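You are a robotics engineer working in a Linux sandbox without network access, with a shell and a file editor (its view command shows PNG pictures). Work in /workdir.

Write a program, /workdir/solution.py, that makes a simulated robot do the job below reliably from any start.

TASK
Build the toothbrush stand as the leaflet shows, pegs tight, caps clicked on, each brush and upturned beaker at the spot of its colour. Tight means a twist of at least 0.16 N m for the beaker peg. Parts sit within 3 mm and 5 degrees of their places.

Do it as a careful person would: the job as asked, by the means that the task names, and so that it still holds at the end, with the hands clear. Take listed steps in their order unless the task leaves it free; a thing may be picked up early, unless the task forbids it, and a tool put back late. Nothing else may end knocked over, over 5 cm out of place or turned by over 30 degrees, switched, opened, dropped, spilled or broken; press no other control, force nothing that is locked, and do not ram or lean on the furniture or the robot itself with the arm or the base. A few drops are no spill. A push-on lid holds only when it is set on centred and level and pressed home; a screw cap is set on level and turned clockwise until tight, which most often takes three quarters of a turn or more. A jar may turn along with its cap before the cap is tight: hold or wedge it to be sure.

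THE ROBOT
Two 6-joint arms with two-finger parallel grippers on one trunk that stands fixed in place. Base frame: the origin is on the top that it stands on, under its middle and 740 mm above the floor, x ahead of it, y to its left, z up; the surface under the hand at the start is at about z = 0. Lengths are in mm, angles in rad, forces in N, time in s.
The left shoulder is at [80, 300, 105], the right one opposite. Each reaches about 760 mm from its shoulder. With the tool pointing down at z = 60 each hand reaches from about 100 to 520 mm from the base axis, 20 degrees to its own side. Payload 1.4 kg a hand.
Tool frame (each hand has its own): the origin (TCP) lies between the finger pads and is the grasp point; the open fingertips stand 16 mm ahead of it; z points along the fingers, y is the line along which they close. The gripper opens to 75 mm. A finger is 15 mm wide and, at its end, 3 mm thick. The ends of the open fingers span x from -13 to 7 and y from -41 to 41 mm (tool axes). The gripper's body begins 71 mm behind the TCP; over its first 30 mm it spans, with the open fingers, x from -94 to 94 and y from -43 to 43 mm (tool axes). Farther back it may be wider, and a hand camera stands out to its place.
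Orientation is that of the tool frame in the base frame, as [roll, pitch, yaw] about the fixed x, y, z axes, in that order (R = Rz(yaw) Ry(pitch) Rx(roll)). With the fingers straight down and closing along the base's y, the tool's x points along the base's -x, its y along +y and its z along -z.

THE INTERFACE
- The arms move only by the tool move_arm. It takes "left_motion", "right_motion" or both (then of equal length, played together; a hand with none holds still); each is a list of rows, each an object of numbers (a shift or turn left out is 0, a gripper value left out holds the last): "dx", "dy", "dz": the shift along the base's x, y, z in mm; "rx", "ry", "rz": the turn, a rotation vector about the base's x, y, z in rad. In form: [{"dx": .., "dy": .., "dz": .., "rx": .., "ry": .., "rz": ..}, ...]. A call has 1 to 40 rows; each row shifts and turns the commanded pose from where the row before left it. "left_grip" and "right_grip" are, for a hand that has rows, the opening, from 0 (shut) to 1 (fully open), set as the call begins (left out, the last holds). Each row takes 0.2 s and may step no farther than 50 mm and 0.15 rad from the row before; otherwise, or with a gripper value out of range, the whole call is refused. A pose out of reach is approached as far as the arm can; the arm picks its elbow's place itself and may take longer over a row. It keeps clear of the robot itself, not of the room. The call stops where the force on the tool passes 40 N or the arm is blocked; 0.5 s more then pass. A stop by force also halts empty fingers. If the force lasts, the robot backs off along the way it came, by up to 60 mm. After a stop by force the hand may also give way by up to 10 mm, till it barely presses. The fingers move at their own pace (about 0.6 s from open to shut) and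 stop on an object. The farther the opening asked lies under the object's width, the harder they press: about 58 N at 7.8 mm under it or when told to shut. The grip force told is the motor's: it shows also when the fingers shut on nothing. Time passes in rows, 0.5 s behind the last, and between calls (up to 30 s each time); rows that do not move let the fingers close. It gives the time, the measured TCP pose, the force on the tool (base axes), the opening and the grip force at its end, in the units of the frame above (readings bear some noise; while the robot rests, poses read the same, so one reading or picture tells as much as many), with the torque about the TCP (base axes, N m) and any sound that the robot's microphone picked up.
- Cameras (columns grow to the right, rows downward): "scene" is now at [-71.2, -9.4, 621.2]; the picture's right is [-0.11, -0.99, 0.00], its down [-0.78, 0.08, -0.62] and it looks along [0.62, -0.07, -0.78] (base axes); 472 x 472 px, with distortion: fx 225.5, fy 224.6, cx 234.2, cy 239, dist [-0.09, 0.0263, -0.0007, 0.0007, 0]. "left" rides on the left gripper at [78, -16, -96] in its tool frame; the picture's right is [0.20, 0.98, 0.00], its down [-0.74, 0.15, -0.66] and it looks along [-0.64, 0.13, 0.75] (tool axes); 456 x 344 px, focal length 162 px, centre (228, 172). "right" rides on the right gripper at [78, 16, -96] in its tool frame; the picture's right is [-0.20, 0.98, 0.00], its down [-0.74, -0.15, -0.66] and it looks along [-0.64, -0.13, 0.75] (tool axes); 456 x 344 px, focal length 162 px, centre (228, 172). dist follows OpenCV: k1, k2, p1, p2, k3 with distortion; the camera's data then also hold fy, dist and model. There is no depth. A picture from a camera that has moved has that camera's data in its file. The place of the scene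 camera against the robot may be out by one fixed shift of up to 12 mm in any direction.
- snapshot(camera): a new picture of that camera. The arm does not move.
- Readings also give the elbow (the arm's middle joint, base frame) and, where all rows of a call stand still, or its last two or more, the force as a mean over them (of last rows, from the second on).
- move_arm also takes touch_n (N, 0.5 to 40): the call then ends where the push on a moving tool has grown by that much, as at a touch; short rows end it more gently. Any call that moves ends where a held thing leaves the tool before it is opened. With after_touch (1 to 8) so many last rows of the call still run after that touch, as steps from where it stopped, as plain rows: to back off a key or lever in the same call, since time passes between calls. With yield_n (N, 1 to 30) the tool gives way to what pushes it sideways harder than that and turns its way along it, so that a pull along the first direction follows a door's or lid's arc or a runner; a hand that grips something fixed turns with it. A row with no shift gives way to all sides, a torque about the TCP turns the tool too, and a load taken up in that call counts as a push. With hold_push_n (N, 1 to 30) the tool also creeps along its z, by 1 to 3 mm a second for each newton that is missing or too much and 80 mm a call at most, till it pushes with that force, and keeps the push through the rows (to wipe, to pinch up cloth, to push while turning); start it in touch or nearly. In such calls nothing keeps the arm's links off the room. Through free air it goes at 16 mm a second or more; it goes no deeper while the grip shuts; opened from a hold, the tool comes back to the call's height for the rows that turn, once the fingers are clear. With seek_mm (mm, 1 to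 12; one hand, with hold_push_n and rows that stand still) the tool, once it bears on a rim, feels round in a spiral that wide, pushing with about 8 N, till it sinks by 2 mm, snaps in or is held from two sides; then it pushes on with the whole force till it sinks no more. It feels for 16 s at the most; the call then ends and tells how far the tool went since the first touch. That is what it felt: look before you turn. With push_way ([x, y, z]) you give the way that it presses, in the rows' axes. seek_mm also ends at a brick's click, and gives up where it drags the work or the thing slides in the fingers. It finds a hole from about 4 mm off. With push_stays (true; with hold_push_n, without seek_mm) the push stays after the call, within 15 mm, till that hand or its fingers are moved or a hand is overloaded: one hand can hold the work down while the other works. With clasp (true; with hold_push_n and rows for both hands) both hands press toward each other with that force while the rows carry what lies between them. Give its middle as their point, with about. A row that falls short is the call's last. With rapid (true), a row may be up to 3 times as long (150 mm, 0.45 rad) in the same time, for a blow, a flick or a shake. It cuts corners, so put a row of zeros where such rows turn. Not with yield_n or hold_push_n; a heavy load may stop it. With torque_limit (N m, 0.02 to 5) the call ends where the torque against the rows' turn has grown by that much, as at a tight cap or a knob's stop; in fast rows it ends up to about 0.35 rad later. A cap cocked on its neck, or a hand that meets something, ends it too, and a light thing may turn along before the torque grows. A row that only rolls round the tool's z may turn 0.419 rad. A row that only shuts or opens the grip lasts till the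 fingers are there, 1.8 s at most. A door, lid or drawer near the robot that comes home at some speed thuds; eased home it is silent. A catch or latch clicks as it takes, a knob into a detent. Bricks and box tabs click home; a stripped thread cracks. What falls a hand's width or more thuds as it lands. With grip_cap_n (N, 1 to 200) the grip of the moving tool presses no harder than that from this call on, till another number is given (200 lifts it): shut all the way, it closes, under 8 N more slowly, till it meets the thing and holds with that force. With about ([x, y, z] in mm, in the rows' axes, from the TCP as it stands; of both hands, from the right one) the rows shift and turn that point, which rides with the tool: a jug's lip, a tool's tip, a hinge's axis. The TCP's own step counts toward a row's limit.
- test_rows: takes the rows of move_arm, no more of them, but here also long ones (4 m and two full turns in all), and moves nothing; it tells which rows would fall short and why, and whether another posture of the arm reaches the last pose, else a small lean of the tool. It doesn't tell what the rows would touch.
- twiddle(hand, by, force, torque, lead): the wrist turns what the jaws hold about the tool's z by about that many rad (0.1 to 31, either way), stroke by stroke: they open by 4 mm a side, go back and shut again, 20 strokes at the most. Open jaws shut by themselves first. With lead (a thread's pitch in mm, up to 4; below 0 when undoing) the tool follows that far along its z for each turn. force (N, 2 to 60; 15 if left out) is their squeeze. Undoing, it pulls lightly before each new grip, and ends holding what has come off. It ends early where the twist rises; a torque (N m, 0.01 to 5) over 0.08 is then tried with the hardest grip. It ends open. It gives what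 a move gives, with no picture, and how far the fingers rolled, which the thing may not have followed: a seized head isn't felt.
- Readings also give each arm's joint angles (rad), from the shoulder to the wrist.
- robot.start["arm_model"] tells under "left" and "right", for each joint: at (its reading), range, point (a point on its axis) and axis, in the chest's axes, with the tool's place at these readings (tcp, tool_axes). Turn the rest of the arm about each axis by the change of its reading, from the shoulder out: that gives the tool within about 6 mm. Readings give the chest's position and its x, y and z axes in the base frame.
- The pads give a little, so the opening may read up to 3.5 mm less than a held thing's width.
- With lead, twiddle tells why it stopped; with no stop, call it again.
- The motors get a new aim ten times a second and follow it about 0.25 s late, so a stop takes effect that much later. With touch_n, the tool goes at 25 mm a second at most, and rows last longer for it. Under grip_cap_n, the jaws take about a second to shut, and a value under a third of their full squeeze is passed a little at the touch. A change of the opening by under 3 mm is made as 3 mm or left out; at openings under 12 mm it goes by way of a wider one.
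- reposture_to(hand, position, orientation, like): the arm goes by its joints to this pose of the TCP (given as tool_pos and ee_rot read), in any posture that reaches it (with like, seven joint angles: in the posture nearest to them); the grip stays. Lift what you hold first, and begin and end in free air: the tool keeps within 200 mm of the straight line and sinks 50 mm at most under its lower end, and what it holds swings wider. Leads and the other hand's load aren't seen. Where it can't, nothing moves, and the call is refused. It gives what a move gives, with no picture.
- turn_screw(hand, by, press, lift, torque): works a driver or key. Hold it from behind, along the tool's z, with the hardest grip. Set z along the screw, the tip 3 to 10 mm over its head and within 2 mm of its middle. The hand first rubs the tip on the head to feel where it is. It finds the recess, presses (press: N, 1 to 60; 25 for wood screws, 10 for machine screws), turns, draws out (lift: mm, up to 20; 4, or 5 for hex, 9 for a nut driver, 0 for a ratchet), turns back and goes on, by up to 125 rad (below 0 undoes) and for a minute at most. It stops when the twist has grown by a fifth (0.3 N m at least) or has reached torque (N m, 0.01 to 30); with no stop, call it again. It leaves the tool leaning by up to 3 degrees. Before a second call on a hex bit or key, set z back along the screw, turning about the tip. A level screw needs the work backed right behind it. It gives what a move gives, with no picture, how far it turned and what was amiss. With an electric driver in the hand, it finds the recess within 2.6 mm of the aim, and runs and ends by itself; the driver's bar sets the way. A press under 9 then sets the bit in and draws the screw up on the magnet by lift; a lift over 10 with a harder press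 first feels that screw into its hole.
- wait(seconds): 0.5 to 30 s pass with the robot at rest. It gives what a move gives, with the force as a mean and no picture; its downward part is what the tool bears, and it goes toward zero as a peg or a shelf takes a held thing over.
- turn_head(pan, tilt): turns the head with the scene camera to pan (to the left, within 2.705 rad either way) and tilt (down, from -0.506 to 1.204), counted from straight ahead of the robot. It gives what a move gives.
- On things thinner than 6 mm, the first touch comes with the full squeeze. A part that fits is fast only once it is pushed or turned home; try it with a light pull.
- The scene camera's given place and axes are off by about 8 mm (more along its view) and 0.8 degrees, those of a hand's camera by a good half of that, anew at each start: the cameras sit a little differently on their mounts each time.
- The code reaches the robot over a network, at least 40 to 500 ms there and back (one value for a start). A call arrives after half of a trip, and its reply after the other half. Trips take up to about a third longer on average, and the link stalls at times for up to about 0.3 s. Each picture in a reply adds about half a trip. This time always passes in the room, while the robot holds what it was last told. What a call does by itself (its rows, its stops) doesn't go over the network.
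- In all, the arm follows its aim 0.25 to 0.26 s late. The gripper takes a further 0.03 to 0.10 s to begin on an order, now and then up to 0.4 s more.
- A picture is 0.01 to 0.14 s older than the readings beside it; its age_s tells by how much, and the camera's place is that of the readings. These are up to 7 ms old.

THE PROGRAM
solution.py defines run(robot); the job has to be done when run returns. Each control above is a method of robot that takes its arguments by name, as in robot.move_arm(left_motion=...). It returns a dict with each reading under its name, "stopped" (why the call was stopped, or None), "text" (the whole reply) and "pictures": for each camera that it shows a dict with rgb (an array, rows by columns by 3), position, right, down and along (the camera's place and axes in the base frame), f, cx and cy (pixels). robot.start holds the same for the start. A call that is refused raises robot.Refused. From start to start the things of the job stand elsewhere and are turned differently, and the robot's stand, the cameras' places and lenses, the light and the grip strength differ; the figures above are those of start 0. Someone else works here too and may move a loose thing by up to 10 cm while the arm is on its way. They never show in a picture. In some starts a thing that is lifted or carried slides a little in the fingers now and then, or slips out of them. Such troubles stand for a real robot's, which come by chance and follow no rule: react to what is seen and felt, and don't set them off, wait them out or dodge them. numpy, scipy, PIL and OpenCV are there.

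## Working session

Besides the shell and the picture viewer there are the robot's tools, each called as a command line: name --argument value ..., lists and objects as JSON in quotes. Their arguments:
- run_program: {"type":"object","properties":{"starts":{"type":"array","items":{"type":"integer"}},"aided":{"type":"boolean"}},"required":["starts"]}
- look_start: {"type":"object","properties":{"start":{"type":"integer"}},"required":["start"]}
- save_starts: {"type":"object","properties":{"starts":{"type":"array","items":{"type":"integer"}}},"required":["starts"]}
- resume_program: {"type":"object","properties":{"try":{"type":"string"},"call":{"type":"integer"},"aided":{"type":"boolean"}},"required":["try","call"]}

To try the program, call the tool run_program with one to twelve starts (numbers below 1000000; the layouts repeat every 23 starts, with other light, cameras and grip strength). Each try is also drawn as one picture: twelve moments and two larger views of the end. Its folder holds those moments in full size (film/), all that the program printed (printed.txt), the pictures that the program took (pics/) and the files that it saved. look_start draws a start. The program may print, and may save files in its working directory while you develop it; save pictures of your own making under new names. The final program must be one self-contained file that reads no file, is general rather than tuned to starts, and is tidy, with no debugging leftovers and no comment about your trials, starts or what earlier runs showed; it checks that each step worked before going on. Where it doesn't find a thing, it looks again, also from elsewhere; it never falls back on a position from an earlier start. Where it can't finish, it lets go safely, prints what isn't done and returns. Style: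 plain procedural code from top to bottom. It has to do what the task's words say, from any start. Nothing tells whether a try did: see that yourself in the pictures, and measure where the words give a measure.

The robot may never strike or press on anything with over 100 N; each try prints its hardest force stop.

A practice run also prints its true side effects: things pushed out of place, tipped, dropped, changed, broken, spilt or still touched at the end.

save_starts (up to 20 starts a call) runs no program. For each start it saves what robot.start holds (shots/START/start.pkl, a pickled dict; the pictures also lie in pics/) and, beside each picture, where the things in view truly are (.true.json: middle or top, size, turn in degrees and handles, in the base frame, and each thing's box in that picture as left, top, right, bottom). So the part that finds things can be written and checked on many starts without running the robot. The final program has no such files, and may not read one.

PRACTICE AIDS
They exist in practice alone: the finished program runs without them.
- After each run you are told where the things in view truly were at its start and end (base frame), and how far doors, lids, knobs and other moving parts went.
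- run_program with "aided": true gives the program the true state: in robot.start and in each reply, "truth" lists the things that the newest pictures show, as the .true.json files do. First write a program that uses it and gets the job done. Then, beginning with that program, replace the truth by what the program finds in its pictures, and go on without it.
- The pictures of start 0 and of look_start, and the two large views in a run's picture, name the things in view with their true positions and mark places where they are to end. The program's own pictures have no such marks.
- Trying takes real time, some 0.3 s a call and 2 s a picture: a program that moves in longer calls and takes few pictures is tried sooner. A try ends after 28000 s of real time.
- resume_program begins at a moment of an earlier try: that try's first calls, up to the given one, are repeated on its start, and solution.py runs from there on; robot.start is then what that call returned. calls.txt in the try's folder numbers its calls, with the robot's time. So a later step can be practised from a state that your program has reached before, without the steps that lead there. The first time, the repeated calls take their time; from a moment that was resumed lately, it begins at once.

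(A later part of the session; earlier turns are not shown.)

```bash
cd /workdir; for s in 0 1; do echo "=== $s"; awk '/tilt 0 cost/{f=1} f' runs/014_start$s/log.txt | cut -c1-420 | head -60; done
```

```text
=== 0
move peg white left tilt 0 cost 5.6 [245.  87.  21.]
#54  look left foot9/2 brid9/0 beak10/0 peg8/2 cap10/0
#56  look left foot9/1 brid10/0 peg8/0 cap10/0
    reach [ 1.2 -0.   0.4]
    gap 34.1 58.0
#60  look left foot9/0 brid9/0 peg9/0 cap10/0
    held [ 0.777 -0.251  0.482 -0.001  0.006  0.   ] 34.1
#62  look left foot8/1 leaf10/0 hold9/0 post10/0 post9/0 dish9/0 beak10/0 peg9/0 cap9/0
    held [ 0.751 -0.247  0.618 -0.001  0.007  0.001] 34.1
#64  look left foot8/0 leaf10/0 hold9/0 post9/0 post10/0 dish9/0 beak10/0 peg9/0 cap10/0
    held [ 0.734 -0.25   0.701 -0.002  0.008  0.001] 34.1
    peck [ 1.4 -0.3  6.2  2.  -1.6  2.9] [-1. -1.  3.] t=132
    seat [ 0.8 -0.5  3.3 -3.1 -2.2  5.4] [ 2. -1.  4.] t=134
    seat [ 0.9 -0.4  3.2 -3.  -2.9  5.4] [ 2. -3.  7.] t=136
    relaxed [ 0.3 -0.2  3.2 -2.3  0.5  2.5] [-0.  0. -0.] t=137
#69  look left foot8/0 leaf10/0 hold9/0 post10/0 post9/0 dish9/0 beak9/0 peg9/0 cap10/0
    held [ 0.715 -0.255  0.781 -0.002  0.008  0.001] 34.1
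      #70 twiddle None ['fingers rolled: 2.688', 'strokes: 5']
    twiddled gap 74.9 [    2.6     1.7   -14.     22.      2.7 -2087.7] [ 3. -3.  2.] t=206
      [-0.94  0.03  1.89  1.25 -0.    1.93] [-0.01, -0.06, 0.08] ['stopped', 'text', 'time_s', 'chest position', 'chest axes', 'head pan, tilt', 'fingers rolled', 'strokes', 'pictures']
  TEXT time_s: 205.5
left_tool_pos: [262.6, 91.2, 100.6]
left_ee_rot: [-3.117, 0.01, 0.276]
left_force: [3.1, -3.1, 1.7]
left_mean force: [2.41, -3.38, 0.92]
left_wrist_torque: [-0.01, -0.06, 0.08]
left_finger_gap: 74.9
left_grasp_force: 0.0
left_joint angles: [0.942, 0.033, 0.0, 1.887, 1.248, 1.569, -1.923]
left_elbow: [76.8, 277.0, 368.9]
right_tool_pos: [271.1, -415.5, 327.0]
right_ee_rot: [-3.136, 0.853, 2.651]
right_force: [-0.3, -0.3, -0.1]
right_mean force: [0.06, 0.33, -0.31]
right_wrist_torque: [0.0, 0.02, 0.0]
right_finger_gap: 74.9
right_grasp_force: 0.0
right_joint angles: [-0.501, -0.443, 0.0, 1.489, 1.243, 1.567, -0.007]
right_elbow: [-22.0, -254.9, 342.8]
chest position: [0.2, 0.1, 105.0]
chest axes: [[1.0, 0.0, 0.0], [0.0, 1.0, 0.0], [0.0, 0.0, 1.0]]
head pan, tilt: [-0.105, 0.902]
fingers rolled: 2.688
strokes: 5
      #71 twiddle the arm has no room for the strokes ['fingers rolled: 0.052', 'strokes: 3', 'stopped: the arm has no room for the strokes']
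    twiddled gap 31.2 [   -2.2    -2.3   -32.8    -2.9    23.2 -2223.2] [0. 0. 2.] t=264
      [-0.96  0.03  1.96  1.2  -0.01  2.05] [-0.02, 0.06, -0.07] ['stopped', 'text', 'time_s', 'chest position', 'chest axes', 'head pan, tilt', 'fingers rolled', 'strokes', 'pictures']
      #72 twiddle the arm has no room for the strokes ['fingers rolled: 0.052', 'strokes: 3', 'stopped: the arm has no room for the strokes']
    twiddled gap 30.0 [   -5.8    -3.2   -39.1   -17.6    40.1 -2231.9] [ 3. -2.  0.] t=292
      [-0.97  0.04  1.98  1.19 -0.02  2.05] [0.0, 0.05, 0.02] ['stopped', 'text', 'time_s', 'chest position', 'chest axes', 'head pan, tilt', 'fingers rolled', 'strokes', 'pictures']
      #73 twiddle the arm has no room for the strokes ['fingers rolled: 0.052', 'strokes: 3', 'stopped: the arm has no room for the strokes']
    twiddled gap 29.0 [   -8.2    -3.8   -47.5   -27.1    55.1 -2240.4] [ 2. -3.  1.] t=320
      [-0.98  0.05  2.    1.16 -0.02  2.05] [0.0, -0.01, 0.08] ['stopped', 'text', 'time_s', 'chest position', 'chest axes', 'head pan, tilt', 'fingers rolled', 'strokes', 'pictures']
      #74 twiddle the arm has no room for the strokes ['fingers rolled: 0.052', 'strokes: 3', 'stopped: the arm has no room for the strokes']
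    twiddled gap 26.4 [  -12.1    -5.9   -54.7   -39.9    69.  -2254. ] [ 3. -4.  2.] t=347
      [-0.99  0.06  2.02  1.15 -0.03  2.05] [-0.06, 0.07, 0.02] ['stopped', 'text', 'time_s', 'chest position', 'chest axes', 'head pan, tilt', 'fingers rolled', 'strokes', 'pictures']
      #75 twiddle None ['fingers rolled: 0.052', 'strokes: 3']
    twiddled gap 74.6 [   -9.9    -6.    -57.7    -7.     72.2 -2032.5] [ 1. -2.  2.] t=407
      [-1.01  0.09  2.01  1.12 -0.04  1.81] [0.01, 0.03, 0.03] ['stopped', 'text', 'time_s', 'chest position', 'chest axes', 'head pan, tilt', 'fingers rolled', 'strokes', 'pictures']
      #76 twiddle the grip shut on nothing ['fingers rolled: 0.035', 'strokes: 2', 'stopped: the grip shut on nothing']
=== 1
move peg white left tilt 0 cost 5.6 [256.  35.  21.]
#51  look left foot9/1 brid9/0 beak10/0 peg8/2
#53  look left foot9/1 brid9/0 peg8/1
    reach [ 2.2  0.2 -1.7]
    reach [-0.3 -0.5  1.6]
    gap 34.3 51.6
#59  look left foot9/1 brid9/1 peg8/1
    held [-0.223 -0.149  1.451 -0.007  0.003  0.   ] 34.3
#61  look left foot9/2 hold8/1 post9/1 post10/0 brid8/1 dish10/0 beak9/0 peg9/0 cap10/0
    held [-0.156 -0.16   1.491 -0.007  0.003  0.001] 34.3
#63  look left foot9/2 hold9/0 post9/0 post10/0 brid8/0 dish10/0 beak10/1 peg8/0 cap10/1
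    held [-0.172 -0.191  1.51  -0.008  0.003  0.001] 34.3
    peck [ 0.1  0.2  6.3 -2.8  3.2 -0.8] [ 0. -1.  2.] t=148
    seat [-0.5  0.1  3.5  0.6  4.6 -4.1] [ 3. -3.  5.] t=150
    seat [-0.3  0.5  3.5  0.5  2.6 -7.2] [ 3. -3.  6.] t=153
    relaxed [-0.5  0.9  3.4  0.6  3.2 -1. ] [-1.  1. -1.] t=154
#68  look left foot8/2 hold8/0 post10/0 post10/0 brid8/0 dish10/0 beak10/0 peg8/0 cap10/0
    held [-0.149 -0.199  1.522 -0.008  0.001  0.001] 34.3
      #69 twiddle None ['fingers rolled: 2.007', 'strokes: 4']
    twiddled gap 75.0 [    2.     -3.3   -18.6   -11.4   -19.7 -1920.8] [ 3. -4.  1.] t=215
      [-1.04  0.23  1.7   1.24  0.04  1.69] [0.04, -0.01, 0.04] ['stopped', 'text', 'time_s', 'chest position', 'chest axes', 'head pan, tilt', 'fingers rolled', 'strokes', 'pictures']
  TEXT time_s: 214.8
left_tool_pos: [259.9, 35.1, 90.7]
left_ee_rot: [-3.119, 0.038, 0.414]
left_force: [3.4, -4.2, 1.4]
left_mean force: [3.16, -4.14, 1.05]
left_wrist_torque: [0.04, -0.01, 0.04]
left_finger_gap: 75.0
left_grasp_force: 0.0
left_joint angles: [1.038, 0.23, 0.0, 1.698, 1.239, 1.536, -1.689]
left_elbow: [101.0, 230.9, 362.0]
right_tool_pos: [270.7, -414.0, 326.2]
right_ee_rot: [3.126, 0.843, 2.618]
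right_force: [-0.4, 0.5, -0.3]
right_mean force: [-0.02, 0.07, -0.5]
right_wrist_torque: [-0.05, -0.03, -0.01]
right_finger_gap: 75.0
right_grasp_force: 0.0
right_joint angles: [-0.496, -0.44, 0.0, 1.484, 1.253, 1.576, 0.019]
right_elbow: [-21.0, -255.9, 343.9]
chest position: [0.0, 0.1, 104.8]
chest axes: [[1.0, 0.0, 0.0], [0.0, 1.0, 0.0], [0.0, 0.0, 1.0]]
head pan, tilt: [-0.155, 0.929]
fingers rolled: 2.007
strokes: 4
      #70 twiddle None ['fingers rolled: 0.052', 'strokes: 3']
    twiddled gap 74.6 [    2.     -4.4   -38.6     5.6   -28.8 -2271.4] [ 1. -1.  1.] t=281
      [-1.03  0.17  1.85  1.13  0.03  2.05] [0.02, 0.01, 0.0] ['stopped', 'text', 'time_s', 'chest position', 'chest axes', 'head pan, tilt', 'fingers rolled', 'strokes', 'pictures']
      #71 twiddle the arm has no room for the strokes ['fingers rolled: 0.052', 'strokes: 3', 'stopped: the arm has no room for the strokes']
    twiddled gap 29.1 [   -5.1    -2.3   -48.7   -49.8    13.5 -2271.7] [ 3. -3.  1.] t=318
      [-1.04  0.22  1.83  1.16  0.02  2.05] [-0.04, -0.01, 0.01] ['stopped', 'text', 'time_s', 'chest position', 'chest axes', 'head pan, tilt', 'fingers rolled', 'strokes', 'pictures']
      #72 twiddle None ['fingers rolled: 0.052', 'strokes: 3']
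    twiddled gap 75.0 [   -2.3    -2.8   -54.1     2.4    18.5 -1396.6] [-1. -0.  5.] t=384
      [-1.05  0.34  1.71  1.14  0.01  1.16] [-0.13, -0.02, 0.03] ['stopped', 'text', 'time_s', 'chest position', 'chest axes', 'head pan, tilt', 'fingers rolled', 'strokes', 'pictures']
      #73 twiddle the arm has no room for the strokes ['fingers rolled: 0.942', 'strokes: 4', 'stopped: the arm has no room for the strokes']
    twiddled gap 28.2 [   -7.      3.8   -52.5   -59.5    60.  -2012.7] [ 1. -3.  2.] t=420
      [-1.05  0.29  1.76  1.18  0.    1.78] [0.02, -0.14, 0.1] ['stopped', 'text', 'time_s', 'chest position', 'chest axes', 'head pan, tilt', 'fingers rolled', 'strokes', 'pictures']
      #74 twiddle None ['fingers rolled: 0.035', 'strokes: 2']
    twiddled gap 75.0 [    2.7     5.    -54.     12.8     6.8 -2048.2] [ 2. -3.  0.] t=482
      [-1.04  0.23  1.84  1.09  0.01  1.82] [0.04, 0.05, 0.05] ['stopped', 'text', 'time_s', 'chest position', 'chest axes', 'head pan, tilt', 'fingers rolled', 'strokes', 'pictures']
```

View /workdir/runs/014_start1/film.png

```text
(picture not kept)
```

```bash
cd /workdir; wc -l src/*.py dev/*.py; ls runs | tail -20
```

```text
   117 src/a_geometry.py
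   120 src/b_parts.py
   116 src/c_arm.py
   113 src/d_filter.py
   223 src/e_vision.py
   131 src/f_find.py
    99 src/g_plan.py
   159 src/h_move.py
   214 src/i_survey.py
   102 src/j_grasp.py
   272 src/k_steps.py
    30 src/y_setup.py
     7 src/z_run.py
    27 dev/an1.py
    12 dev/an10.py
    24 dev/an11.py
    14 dev/an12.py
    16 dev/an13.py
    18 dev/an14.py
    19 dev/an2.py
    65 dev/an3.py
    65 dev/an3g.py
    38 dev/an4.py
    47 dev/an5.py
    23 dev/an6.py
    39 dev/an7.py
     9 dev/an8.py
    14 dev/an9.py
    10 dev/build.py
    93 dev/dims.py
    39 dev/e1.py
    44 dev/e2.py
     3 dev/ed.py
    39 dev/fake.py
   129 dev/fakebot.py
    32 dev/fitkin.py
    20 dev/h.py
    67 dev/lib0.py
    12 dev/mont.py
    21 dev/plot.py
    25 dev/st.py
    18 dev/t1.py
    13 dev/t10.py
    21 dev/t11.py
    30 dev/t12.py
    11 dev/t13.py
    36 dev/t2.py
    19 dev/t3.py
    15 dev/t4.py
    10 dev/t5.py
    20 dev/t6.py
    12 dev/t7.py
    23 dev/t8.py
    15 dev/t9.py
     8 dev/t_colors.py
   114 dev/tail.py
    71 dev/vis0.py
     4 dev/x1.py
    37 dev/x2.py
    45 dev/x3.py
    72 dev/x4.py
    21 dev/x5.py
  3282 total
008_start10
008_start3
008_start9
009_start0
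009_start9
010_start0
011_start0
011_start1
012_start0
012_start1
012_start3
012_start5
013_start0
013_start1
013_start3
013_start5
014_start0
014_start1
014_start3
014_start5
```

```bash
cd /workdir; cat src/a_geometry.py src/b_parts.py src/c_arm.py
```

```text
"""Builds the toothbrush stand with two arms.

Every thing is a few convex solids whose outlines are fitted to the pictures. One Kalman
filter holds the places of the things together with the errors of arms and cameras.
Lengths are in mm, angles in rad, and a pose is a 4 x 4 matrix.
"""
from types import SimpleNamespace as Bag

import cv2
import numpy as np
from numpy.linalg import inv, norm
from scipy.ndimage import binary_fill_holes
from scipy.optimize import linear_sum_assignment
from scipy.sparse.csgraph import dijkstra
from scipy.spatial.distance import cdist
from scipy.spatial.transform import Rotation

PI = np.pi
X, Y, Z = 0, 1, 2
RANDOM = np.random.default_rng(0)
cv2.setNumThreads(1)


# ---------------------------------------------------------------- geometry

def pose_of(rotation, position):
    pose = np.zeros(np.broadcast_shapes(np.shape(rotation)[:-2], np.shape(position)[:-1]) + (4, 4))
    pose[..., :3, :3], pose[..., :3, 3], pose[..., 3, 3] = rotation, position, 1
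    return pose


def shift(x=0.0, y=0.0, z=0.0):
    return pose_of(np.eye(3), np.stack(np.broadcast_arrays(x, y, z), -1))


def turn(axis, angle):
    i, j = (axis + 1) % 3, (axis + 2) % 3
    pose = np.zeros(np.shape(angle) + (4, 4))
    pose[..., i, i] = pose[..., j, j] = np.cos(angle)
    pose[..., j, i] = np.sin(angle)
    pose[..., i, j] = -pose[..., j, i]
    pose[..., axis, axis] = pose[..., 3, 3] = 1
    return pose


def twist(step):
    """The pose for a shift followed by a rotation vector."""
    step = np.asarray(step, float)
    return pose_of(Rotation.from_rotvec(step[..., 3:]).as_matrix(), step[..., :3])


def untwist(pose):
    return np.concatenate([pose[..., :3, 3], Rotation.from_matrix(pose[..., :3, :3]).as_rotvec()], -1)


def adjoint(pose):
    """Takes a small twist from the pose's own axes to those of its parent."""
    (x, y, z), rotation = pose[:3, 3], pose[:3, :3]
    out = np.zeros((6, 6))
    out[:3, :3] = out[3:, 3:] = rotation
    out[:3, 3:] = np.array([[0, -z, y], [z, 0, -x], [-y, x, 0]]) @ rotation
    return out


def carry(pose, points):
    return np.asarray(points) @ np.swapaxes(pose[..., :3, :3], -1, -2) + (
        pose[..., None, :3, 3] if pose.ndim > 2 else pose[:3, 3])


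def unit(vectors):
    return vectors / (norm(vectors, axis=-1, keepdims=True) + 1e-12)


def loft(low, high, role="body"):
    """The convex solid between two polygons.

    A "body" has its thing's paint, and so has a "smooth" one, which shows no creases. A "mark" is a hole or a
    spot on a face. A "blind" solid is only in the way.
    """
    low, high = np.array(low, float), np.array(high, float)
    n = len(low)
    i, j = np.arange(n), (np.arange(n) + 1) % n
    corners = np.r_[low, high]
    centre = corners.mean(0)
    middles = np.r_[(low + low[j] + high + high[j]) / 4, [low.mean(0), high.mean(0)]]
    ends = [np.cross(end[1] - end[0], end[2] - end[1]) for end in (low, high)]
    normals = unit(np.r_[np.cross(low[j] - low + high[j] - high, high - low + high[j] - low[j]), ends])
    normals *= np.sign(((middles - centre) * normals).sum(1))[:, None]
    edges = np.r_[np.c_[i, j, i, 0 * i + n], np.c_[i + n, j + n, i, 0 * i + n + 1], np.c_[j, j + n, i, j]]
    return Bag(corners=corners, centre=centre, radius=norm(corners - centre, axis=1).max(), middles=middles,
               normals=normals, offsets=(normals * middles).sum(1), edges=edges, role=role, faint=False,
               sharp=(normals[edges[:, 2]] * normals[edges[:, 3]]).sum(1) < 0.7)


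def box(x, y, low, high, length, width, role="body"):
    ring = np.array([(-1, -1), (1, -1), (1, 1), (-1, 1)]) * [length / 2, width / 2] + [x, y]
    return loft(np.c_[ring, [low] * 4], np.c_[ring, [high] * 4], role)


def cone(x, y, low, high, lower_width, upper_width, role="body"):
    angles = np.arange(24) * PI / 12
    ring = np.c_[np.cos(angles), np.sin(angles)] * 0.503
    return loft(np.c_[ring * lower_width + [x, y], [low] * 24], np.c_[ring * upper_width + [x, y], [high] * 24], role)


def faint(solid):
    """A solid whose edges often do not show, so that it tells nothing when they are missing."""
    solid.faint = True
    return solid


def disc(x, y, z, width):
    return cone(x, y, z - 0.02, z + 0.02, width, width, "mark")


def patch(x, y, z, length, width):
    return box(x, y, z - 0.02, z + 0.02, length, width, "mark")


# ---------------------------------------------------------------- the parts

# Ranges of red-over-blue, greenness and lightness, as logarithms taken against the table.
PAINTS = {
    "table": [(-0.06, 0.05), (-0.02, 0.02), (-0.8, 0.6)],
    "cream": [(0.37, 0.55), (0.0, 0.06), (-0.8, 0.9)],
    "white": [(0.24, 0.35), (-0.01, 0.03), (-0.3, 0.9)],
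    "paper": [(0.33, 0.45), (-0.01, 0.03), (-0.3, 0.9)],
    "dark": [(-0.1, 0.45), (-0.1, 0.1), (-4.0, -0.62)],
    "wood": [(0.68, 1.05), (0.02, 0.15), (-1.5, 0.5)],
    "green": [(0.05, 0.3), (0.27, 0.5), (-1.2, 0.5)],
    "orange": [(1.08, 2.0), (0.0, 0.18), (-1.2, 0.7)],
    "yellow": [(1.0, 2.5), (0.27, 0.85), (-1.2, 0.7)],
    "pink": [(0.35, 0.7), (-0.45, -0.22), (-0.6, 0.7)],
    "red": [(0.95, 2.0), (-0.7, -0.28), (-1.4, 0.3)],
}
MODEL_ERROR = np.array([0.15, 0.15, 0.15, 0.0015, 0.0015, 0.0015])
FOOT_TOP, SOCKET_X, STUD_X, BRUSH_X = 20.5, 86.0, 145.3, (-54, -18, 18, 54)

SPOTS = np.array([(x, -31.8, FOOT_TOP) for x in BRUSH_X] + [(x, -36.3, FOOT_TOP) for x in (-STUD_X, STUD_X)])
SPOT_PAINTS = ["red", "yellow", "pink", "dark", "green", "orange"]

FOOT = [box(0, 0, 0.5, FOOT_TOP, 359.7, 89.6), patch(0, 0, FOOT_TOP, 141.4, 33.25)] \
    + [disc(x, -31.8, FOOT_TOP, 13.6) for x in BRUSH_X] \
    + [solid for side in (-1, 1) for solid in (
        patch(side * SOCKET_X, 0, FOOT_TOP, 12.7, 12.7), disc(side * STUD_X, -36.3, FOOT_TOP, 12.8),
        cone(side * STUD_X, 0, FOOT_TOP, 31, 6, 6, "blind"))]
LEAFLET = [loft(*[[(x, -96, 0), (x, 57, 265), (x, -93, 0)] for x in (-210, 210)], "smooth"),
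           loft(*[[(x, -90, 0), (x, 50, 250), (x, 96, 0)] for x in (-150, 150)], "blind")]
HOLDER = [box(0, 0, 0.5, 20, 109.7, 39.9)]
RACK = [box(0, 0, 0.5, 50, 168.2, 39.7)]
DISH = [box(0, 0, 0.5, 18.2, 140, 32)] + [disc(x, 0, 18.2, 15.3) for x in BRUSH_X]
POST = [box(0, 0, 0, 13, 12, 12), cone(0, 0, 13, 93.3, 18.7, 18.7), cone(0, 0, 93.3, 114.3, 8.85, 8.85)]
BRIDGE = [box(0, 0, 0.5, 12, 203.7, 33.65)] + [disc(x, 0, 12, 16.55) for x in BRUSH_X] \
    + [disc(x, 0, 12, 9.3) for x in (-SOCKET_X, SOCKET_X)]
CAP = [cone(0, 0, 0.5, 16.5, 20.6, 20.9)]
PEG = [cone(0, 0, 0, 12.2, 27.85, 27.85), cone(0, 0, 12.2, 82.5, 11.6, 11.6), cone(0, 0, 82.5, 94.9, 34.8, 34.8)]
BEAKER = [cone(0, 0, 0.3, 86.2, 55.5, 45.8)]
BRUSH = [cone(0, 0, 0, 96, 11.2, 11.2, "smooth"), faint(cone(0, 0, 96, 119, 11.2, 11.2, "smooth")),
         cone(0, 0, 119, 154.5, 11.2, 4, "smooth"), faint(box(0, 0, 154.5, 185, 11.5, 3, "smooth")),
         box(0, -7, 157, 183, 11, 10, "blind"), faint(box(0, -6.3, 96.5, 118.5, 6, 0.04, "mark"))]


def lying(lower_radius, upper_radius, span, start=0.0):
    """A round thing on its side, resting on two rims that are span apart; the lower one is at height start on it."""
    return shift(z=lower_radius * np.cos(np.arctan2(upper_radius - lower_radius, span))) \
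        @ turn(Y, PI / 2 - np.arctan2(upper_radius - lower_radius, span)) @ shift(z=-start)


def upside_down(height):
    return shift(z=height) @ turn(X, PI)


def surface_points(solids, spacing):
    """Points along all edges of the solids, thinned out to about the given spacing."""
    points = []
    for solid in solids:
        for start, end in solid.corners[solid.edges[:, :2]] if solid.role != "mark" else []:
            points += list(np.linspace(start, end, 2 + int(norm(end - start) / spacing)))
    kept = [points[0]]
    for point in points:
        if norm(kept - point, axis=1).min() > 0.6 * spacing:
            kept.append(point)
    return np.array(kept)


def kind(solids, symmetry, rests=(), spacing=9.0, coarse=1, holds=(), turns=24, squeeze=200, spare=7.0):
    """A kind of thing. It looks the same in symmetry many turns about its z, and starts in the first of its rests.

    Each hold is (x, z, width, reach): a point of the thing that comes between the pads, reach mm ahead of the TCP.
    """
    return Bag(solids=solids, symmetry=symmetry, rests=list(rests) or [shift()], coarse=coarse, holds=holds, turns=turns,
               squeeze=squeeze, spare=spare, grasps=None,
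               points=surface_points(solids[:1] if coarse > 1 else solids, spacing))


KINDS = {
    "foot": kind(FOOT, 1, spacing=25),
    "leaflet": kind(LEAFLET, 1, spacing=40, coarse=15),
    "rack": kind(RACK, 2),
    "holder": kind(HOLDER, 2),
    "dish": kind(DISH, 2, holds=[(x, 13, 32, 10) for x in (0, -36, 36)], turns=2),
    "post": kind(POST, 4, [lying(9.5, 9.5, 80)], holds=[(0, 75, 19, 4)]),
    "bridge": kind(BRIDGE, 2, holds=[(x, 8, 34, 10) for x in (0, -36, 36)], turns=2),
    "cap": kind(CAP, 24, holds=[(0, 10, 21, 9)]),
    "peg": kind(PEG, 24, [lying(14, 18, 82.5), shift()], holds=[(0, 88.7, 35.5, reach) for reach in (4, -3)]),
    "beaker": kind(BEAKER, 24, holds=[(0, 66, 49, 4)], squeeze=14),
    "brush": kind(BRUSH, 1, [lying(6, 6, 100)], holds=[(0, 112, 11.5, 6)], spare=5),
}
INVENTORY = [("foot", "cream"), ("leaflet", "paper"), ("rack", "wood"), ("holder", "wood"), ("post", "wood"),
             ("post", "wood"), ("brush", "red"), ("brush", "yellow"), ("brush", "pink"), ("brush", "dark"),
             ("bridge", "wood"), ("dish", "white"), ("beaker", "green"), ("beaker", "orange"), ("peg", "white"),
             ("peg", "white"), ("cap", "dark"), ("cap", "dark")]
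FIXTURES = {"post": ("holder", (-28, 28), 7.0), "brush": ("rack", (-60, -20, 20, 60), 4.0)}


def joint(rims=(), ends=((0, 0, 0),), tilts=(-0.3, 0.6), care=0.5, play=(0.3, 0.003, 0.03), drop=0.0):
    """How a thing goes into its place.

    Its ends pass rims at these heights over the place, with the hand tilted to it by no more than tilts. Let go,
    it sinks by drop and rests with some play: sideways, in tilt and in yaw.
    """
    return Bag(rims=rims, lift=max([24] + [rim + 14 for rim in rims]), ends=np.array(ends, float), tilts=tilts, care=care,
               play=play, drop=drop)


JOINTS = {
    "table": joint(tilts=(-PI, PI), care=0, play=(1, 0.01, 0.02)),
    "holder": joint([13], tilts=(-PI, PI), care=0),
    "rack": joint([46], tilts=(-0.3, 1.35), care=0, play=(1, 0.02, 0.1)),
    "dish": joint([6], [(-70, 0, 0), (70, 0, 0)], play=(0.5, 0.003, 0.005)),
    "post": joint([13], tilts=(-0.55, 0.95)),
    "bridge": joint([21], [(-SOCKET_X, 0, 0), (SOCKET_X, 0, 0)], play=(0.5, 0.003, 0.004)),
    "cap": joint([9], play=(0.5, 0.01, 0)),
    "peg": joint([10.5], tilts=(0, 0)),
    "beaker": joint([84], tilts=(-0.6, 1.1), play=(2, 0.015, 0)),
    "brush": joint([86, 5.7], tilts=(-0.3, 1.35), play=(2, 0.03, 0.1), drop=8),
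}


# ---------------------------------------------------------------- the arms

UPPER_ARM, FOREARM, CRANK, WRIST = 264.1, 252.3, 0.2407, 72.9
LINKS = [shift(), shift(x=20), shift(z=UPPER_ARM), shift(-FOREARM * np.sin(CRANK), 0, FOREARM * np.cos(CRANK)),
         shift(z=WRIST), shift()]
AXES = [Z, Y, Y, Y, X, Z]
FLANGE_TO_TCP = shift(44, 0, 167.7)
LOWEST = np.array([-2.5, -1.45, 0.35, -1.47, -1.35, -1.98])
HIGHEST = np.array([2.5, 1.95, 2.9, 1.475, 1.35, 1.98])
LEEWAY = 0.03
FRICTION = np.array([0.008, 0.017, 0.013, 0.010, 0.011, 0.012])
STIFFNESS = np.array([80, 80, 80, 10, 10, 10]) * 1000.0
BACKLASH = np.array([0.0026, 0.0008, 0.0004, 0.001, 0.002, 0.0028])
WANDER = np.array([0.001, 0.001, 0.0012, 0.002, 0.002, 0.002])
FULL_GAP = 75.0

# Balls (x, y, z, radius) that cover the robot: per link in its frame, the hand in the tool's, a finger from its pad.
LINK_BALLS = [(1, 0, 0, z, 41) for z in (40, 85, 130, 175)] + [(1, 0, 0, 215, 50)] \
    + [(2, x, y, z, 46) for x, z in ((0, 0), (-55, 25)) for y in (-22, 22)] \
    + [(2, -60, 0, z, 39) for z in (75, 115, 155, 195)] \
    + [(3, 0, 0, 0, 44), (3, -35, 0, 30, 38), (3, -52, 0, 73, 40)]
HAND_BALLS = [(-44, 0, z, 35) for z in (-168, -140, -115)] + [(x, y, -88, 25) for x in (-68, -20) for y in (-18, 18)] \
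    + [(x, y, -76, 14) for x in (-82, -44, -4) for y in (-32, 32)]
CAMERA_BALLS = [(86, 17, -104, 21), (58, 12, -110, 13), (32, 8, -113, 13), (6, 4, -116, 13)]
FINGER_BALLS = [(2, 1.5, 13, 3), (3, 2, 7, 4), (-4, 2, 7, 4), (2, 2.5, -1, 5), (-10, 2.5, -1, 5)] \
    + [(x, 3, -12, 6.5) for x in (1, -10, -21)] + [(x, 5, -26, 9) for x in (-1, -18, -35)] \
    + [(x, 8, -42, 12) for x in (-3, -28, -53)] + [(x, 12, -59, 14) for x in (-3, -30, -58, -85)]
# Cuts through a finger: z, its camera side, its back edge, its thickness.
FINGER_CUTS = [(12.1, 6.2, -4.8, 2.65), (0, 6.9, -16, 4.5), (-15, 7.4, -25.9, 6.7), (-35, 8.5, -39.4, 13.7), (-58, 9, -90, 30)]


def chain(base, joints):
    """The frames of the six links and of the tool."""
    frames, pose = [], base
    for k in range(6):
        pose = pose @ LINKS[k] @ turn(AXES[k], joints[..., k])
        frames.append(pose)
    return frames + [pose @ FLANGE_TO_TCP]


def solve(base, tool):
    """The joint angles for tool poses, NaN where they are out of reach."""
    flange = inv(base) @ tool @ inv(FLANGE_TO_TCP)
    x, y, z = np.moveaxis(flange[..., :3, 3], -1, 0)
    swing = np.arctan2(y, x)
    hand = turn(Z, -swing) @ flange
    pitch = (np.arctan2(hand[..., 0, 2], hand[..., 2, 2]) + 1) % (2 * PI) - 1
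    out, up = np.hypot(x, y) - 20 - WRIST * np.sin(pitch), z - WRIST * np.cos(pitch)
    cosine = (out ** 2 + up ** 2 - UPPER_ARM ** 2 - FOREARM ** 2) / (2 * UPPER_ARM * FOREARM)
    bend = np.arccos(np.where(np.abs(cosine) <= 1, cosine, np.nan))
    shoulder = np.arctan2(out, up) - np.arctan2(FOREARM * np.sin(bend), UPPER_ARM + FOREARM * cosine)
    return np.stack([swing, shoulder, bend + CRANK, pitch - shoulder - bend - CRANK,
                     -np.arcsin(np.clip(hand[..., 1, 2], -1, 1)), np.arctan2(hand[..., 1, 0], hand[..., 1, 1])], -1)


def weights(joints):
    """The torque of gravity on each joint, in N m."""
    pitch = joints[..., 1:4].sum(-1)
    wrist = (0.79 + 0.47 * np.cos(joints[..., 4])) * np.sin(pitch)
    elbow = wrist + 4.8 * np.sin(joints[..., 1] + joints[..., 2] - CRANK)
    side = 0.47 * np.sin(joints[..., 4]) * np.cos(pitch)
    return np.stack([0 * side, elbow + 7.8 * np.sin(joints[..., 1]), elbow, wrist, side, 0 * side], -1)


def joint_errors(arm, joints):
    offset, sag, wander = arm.errors.reshape(3, 6)
    return offset + sag * weights(joints) + wander


def true_frames(arm, joints):
    return chain(arm.base.pose, joints + joint_errors(arm, joints))


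def tool_now(arm):
    return true_frames(arm, arm.joints)[6]


def joints_for(arm, tool, leeway=LEEWAY, lean=0.2):
    """What the joints read when the tool truly has these poses; NaN beyond their limits.

    Where the wrist cannot bend down far enough, the tool leans outward, by up to lean.
    """
    def readings(tool):
        joints = solve(arm.base.pose, tool)
        return joints - joint_errors(arm, joints - arm.errors[:6])

    joints = readings(tool)
    excess = np.clip(np.nan_to_num(joints[..., 3]) - HIGHEST[3] - leeway + 0.005, 0, lean)
    if excess.any():
        outward = turn(Z, np.nan_to_num(joints[..., 0]))
        leaning = outward @ turn(Y, -excess) @ inv(outward) @ tool
        joints = readings(pose_of(leaning[..., :3, :3], tool[..., :3, 3]))
    return np.where(((joints > LOWEST - leeway) & (joints < HIGHEST + leeway)).all(-1, keepdims=True), joints, np.nan)


def hand_balls(arm, gap):
    finger = np.array(FINGER_BALLS) + [0, gap / 2, 0, 0]
    return np.r_[HAND_BALLS, np.array(CAMERA_BALLS) * [1, arm.sign, 1, 1], finger, finger * [1, -1, 1, 1]]


def robot_balls(arm, joints, on_tool):
    """Centres and radii of the balls on the links, followed by those on the tool."""
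    frames, links = true_frames(arm, joints), np.array(LINK_BALLS, float)
    centres = [carry(frames[k], links[links[:, 0] == k, 1:4]) for k in (1, 2, 3)] + [carry(frames[6], on_tool[:, :3])]
    return np.concatenate(centres, -2), np.r_[links[:, 4], on_tool[:, 3]]


def hand_solids(gap):
    solids = [box(-42, 0, -101, -58, 104, 130, "blind"), cone(-44, 0, -170, -101, 62, 62, "blind")]
    for side in (-1, 1):
        cuts = [[(front, side * gap / 2, z), (front, side * (gap / 2 + thickness), z), (back, side * gap / 2, z)]
                for z, front, back, thickness in FINGER_CUTS]
        solids += [loft(cuts[k], cuts[k + 1], "smooth" if k < 3 else "blind") for k in range(4)]
    return solids
```

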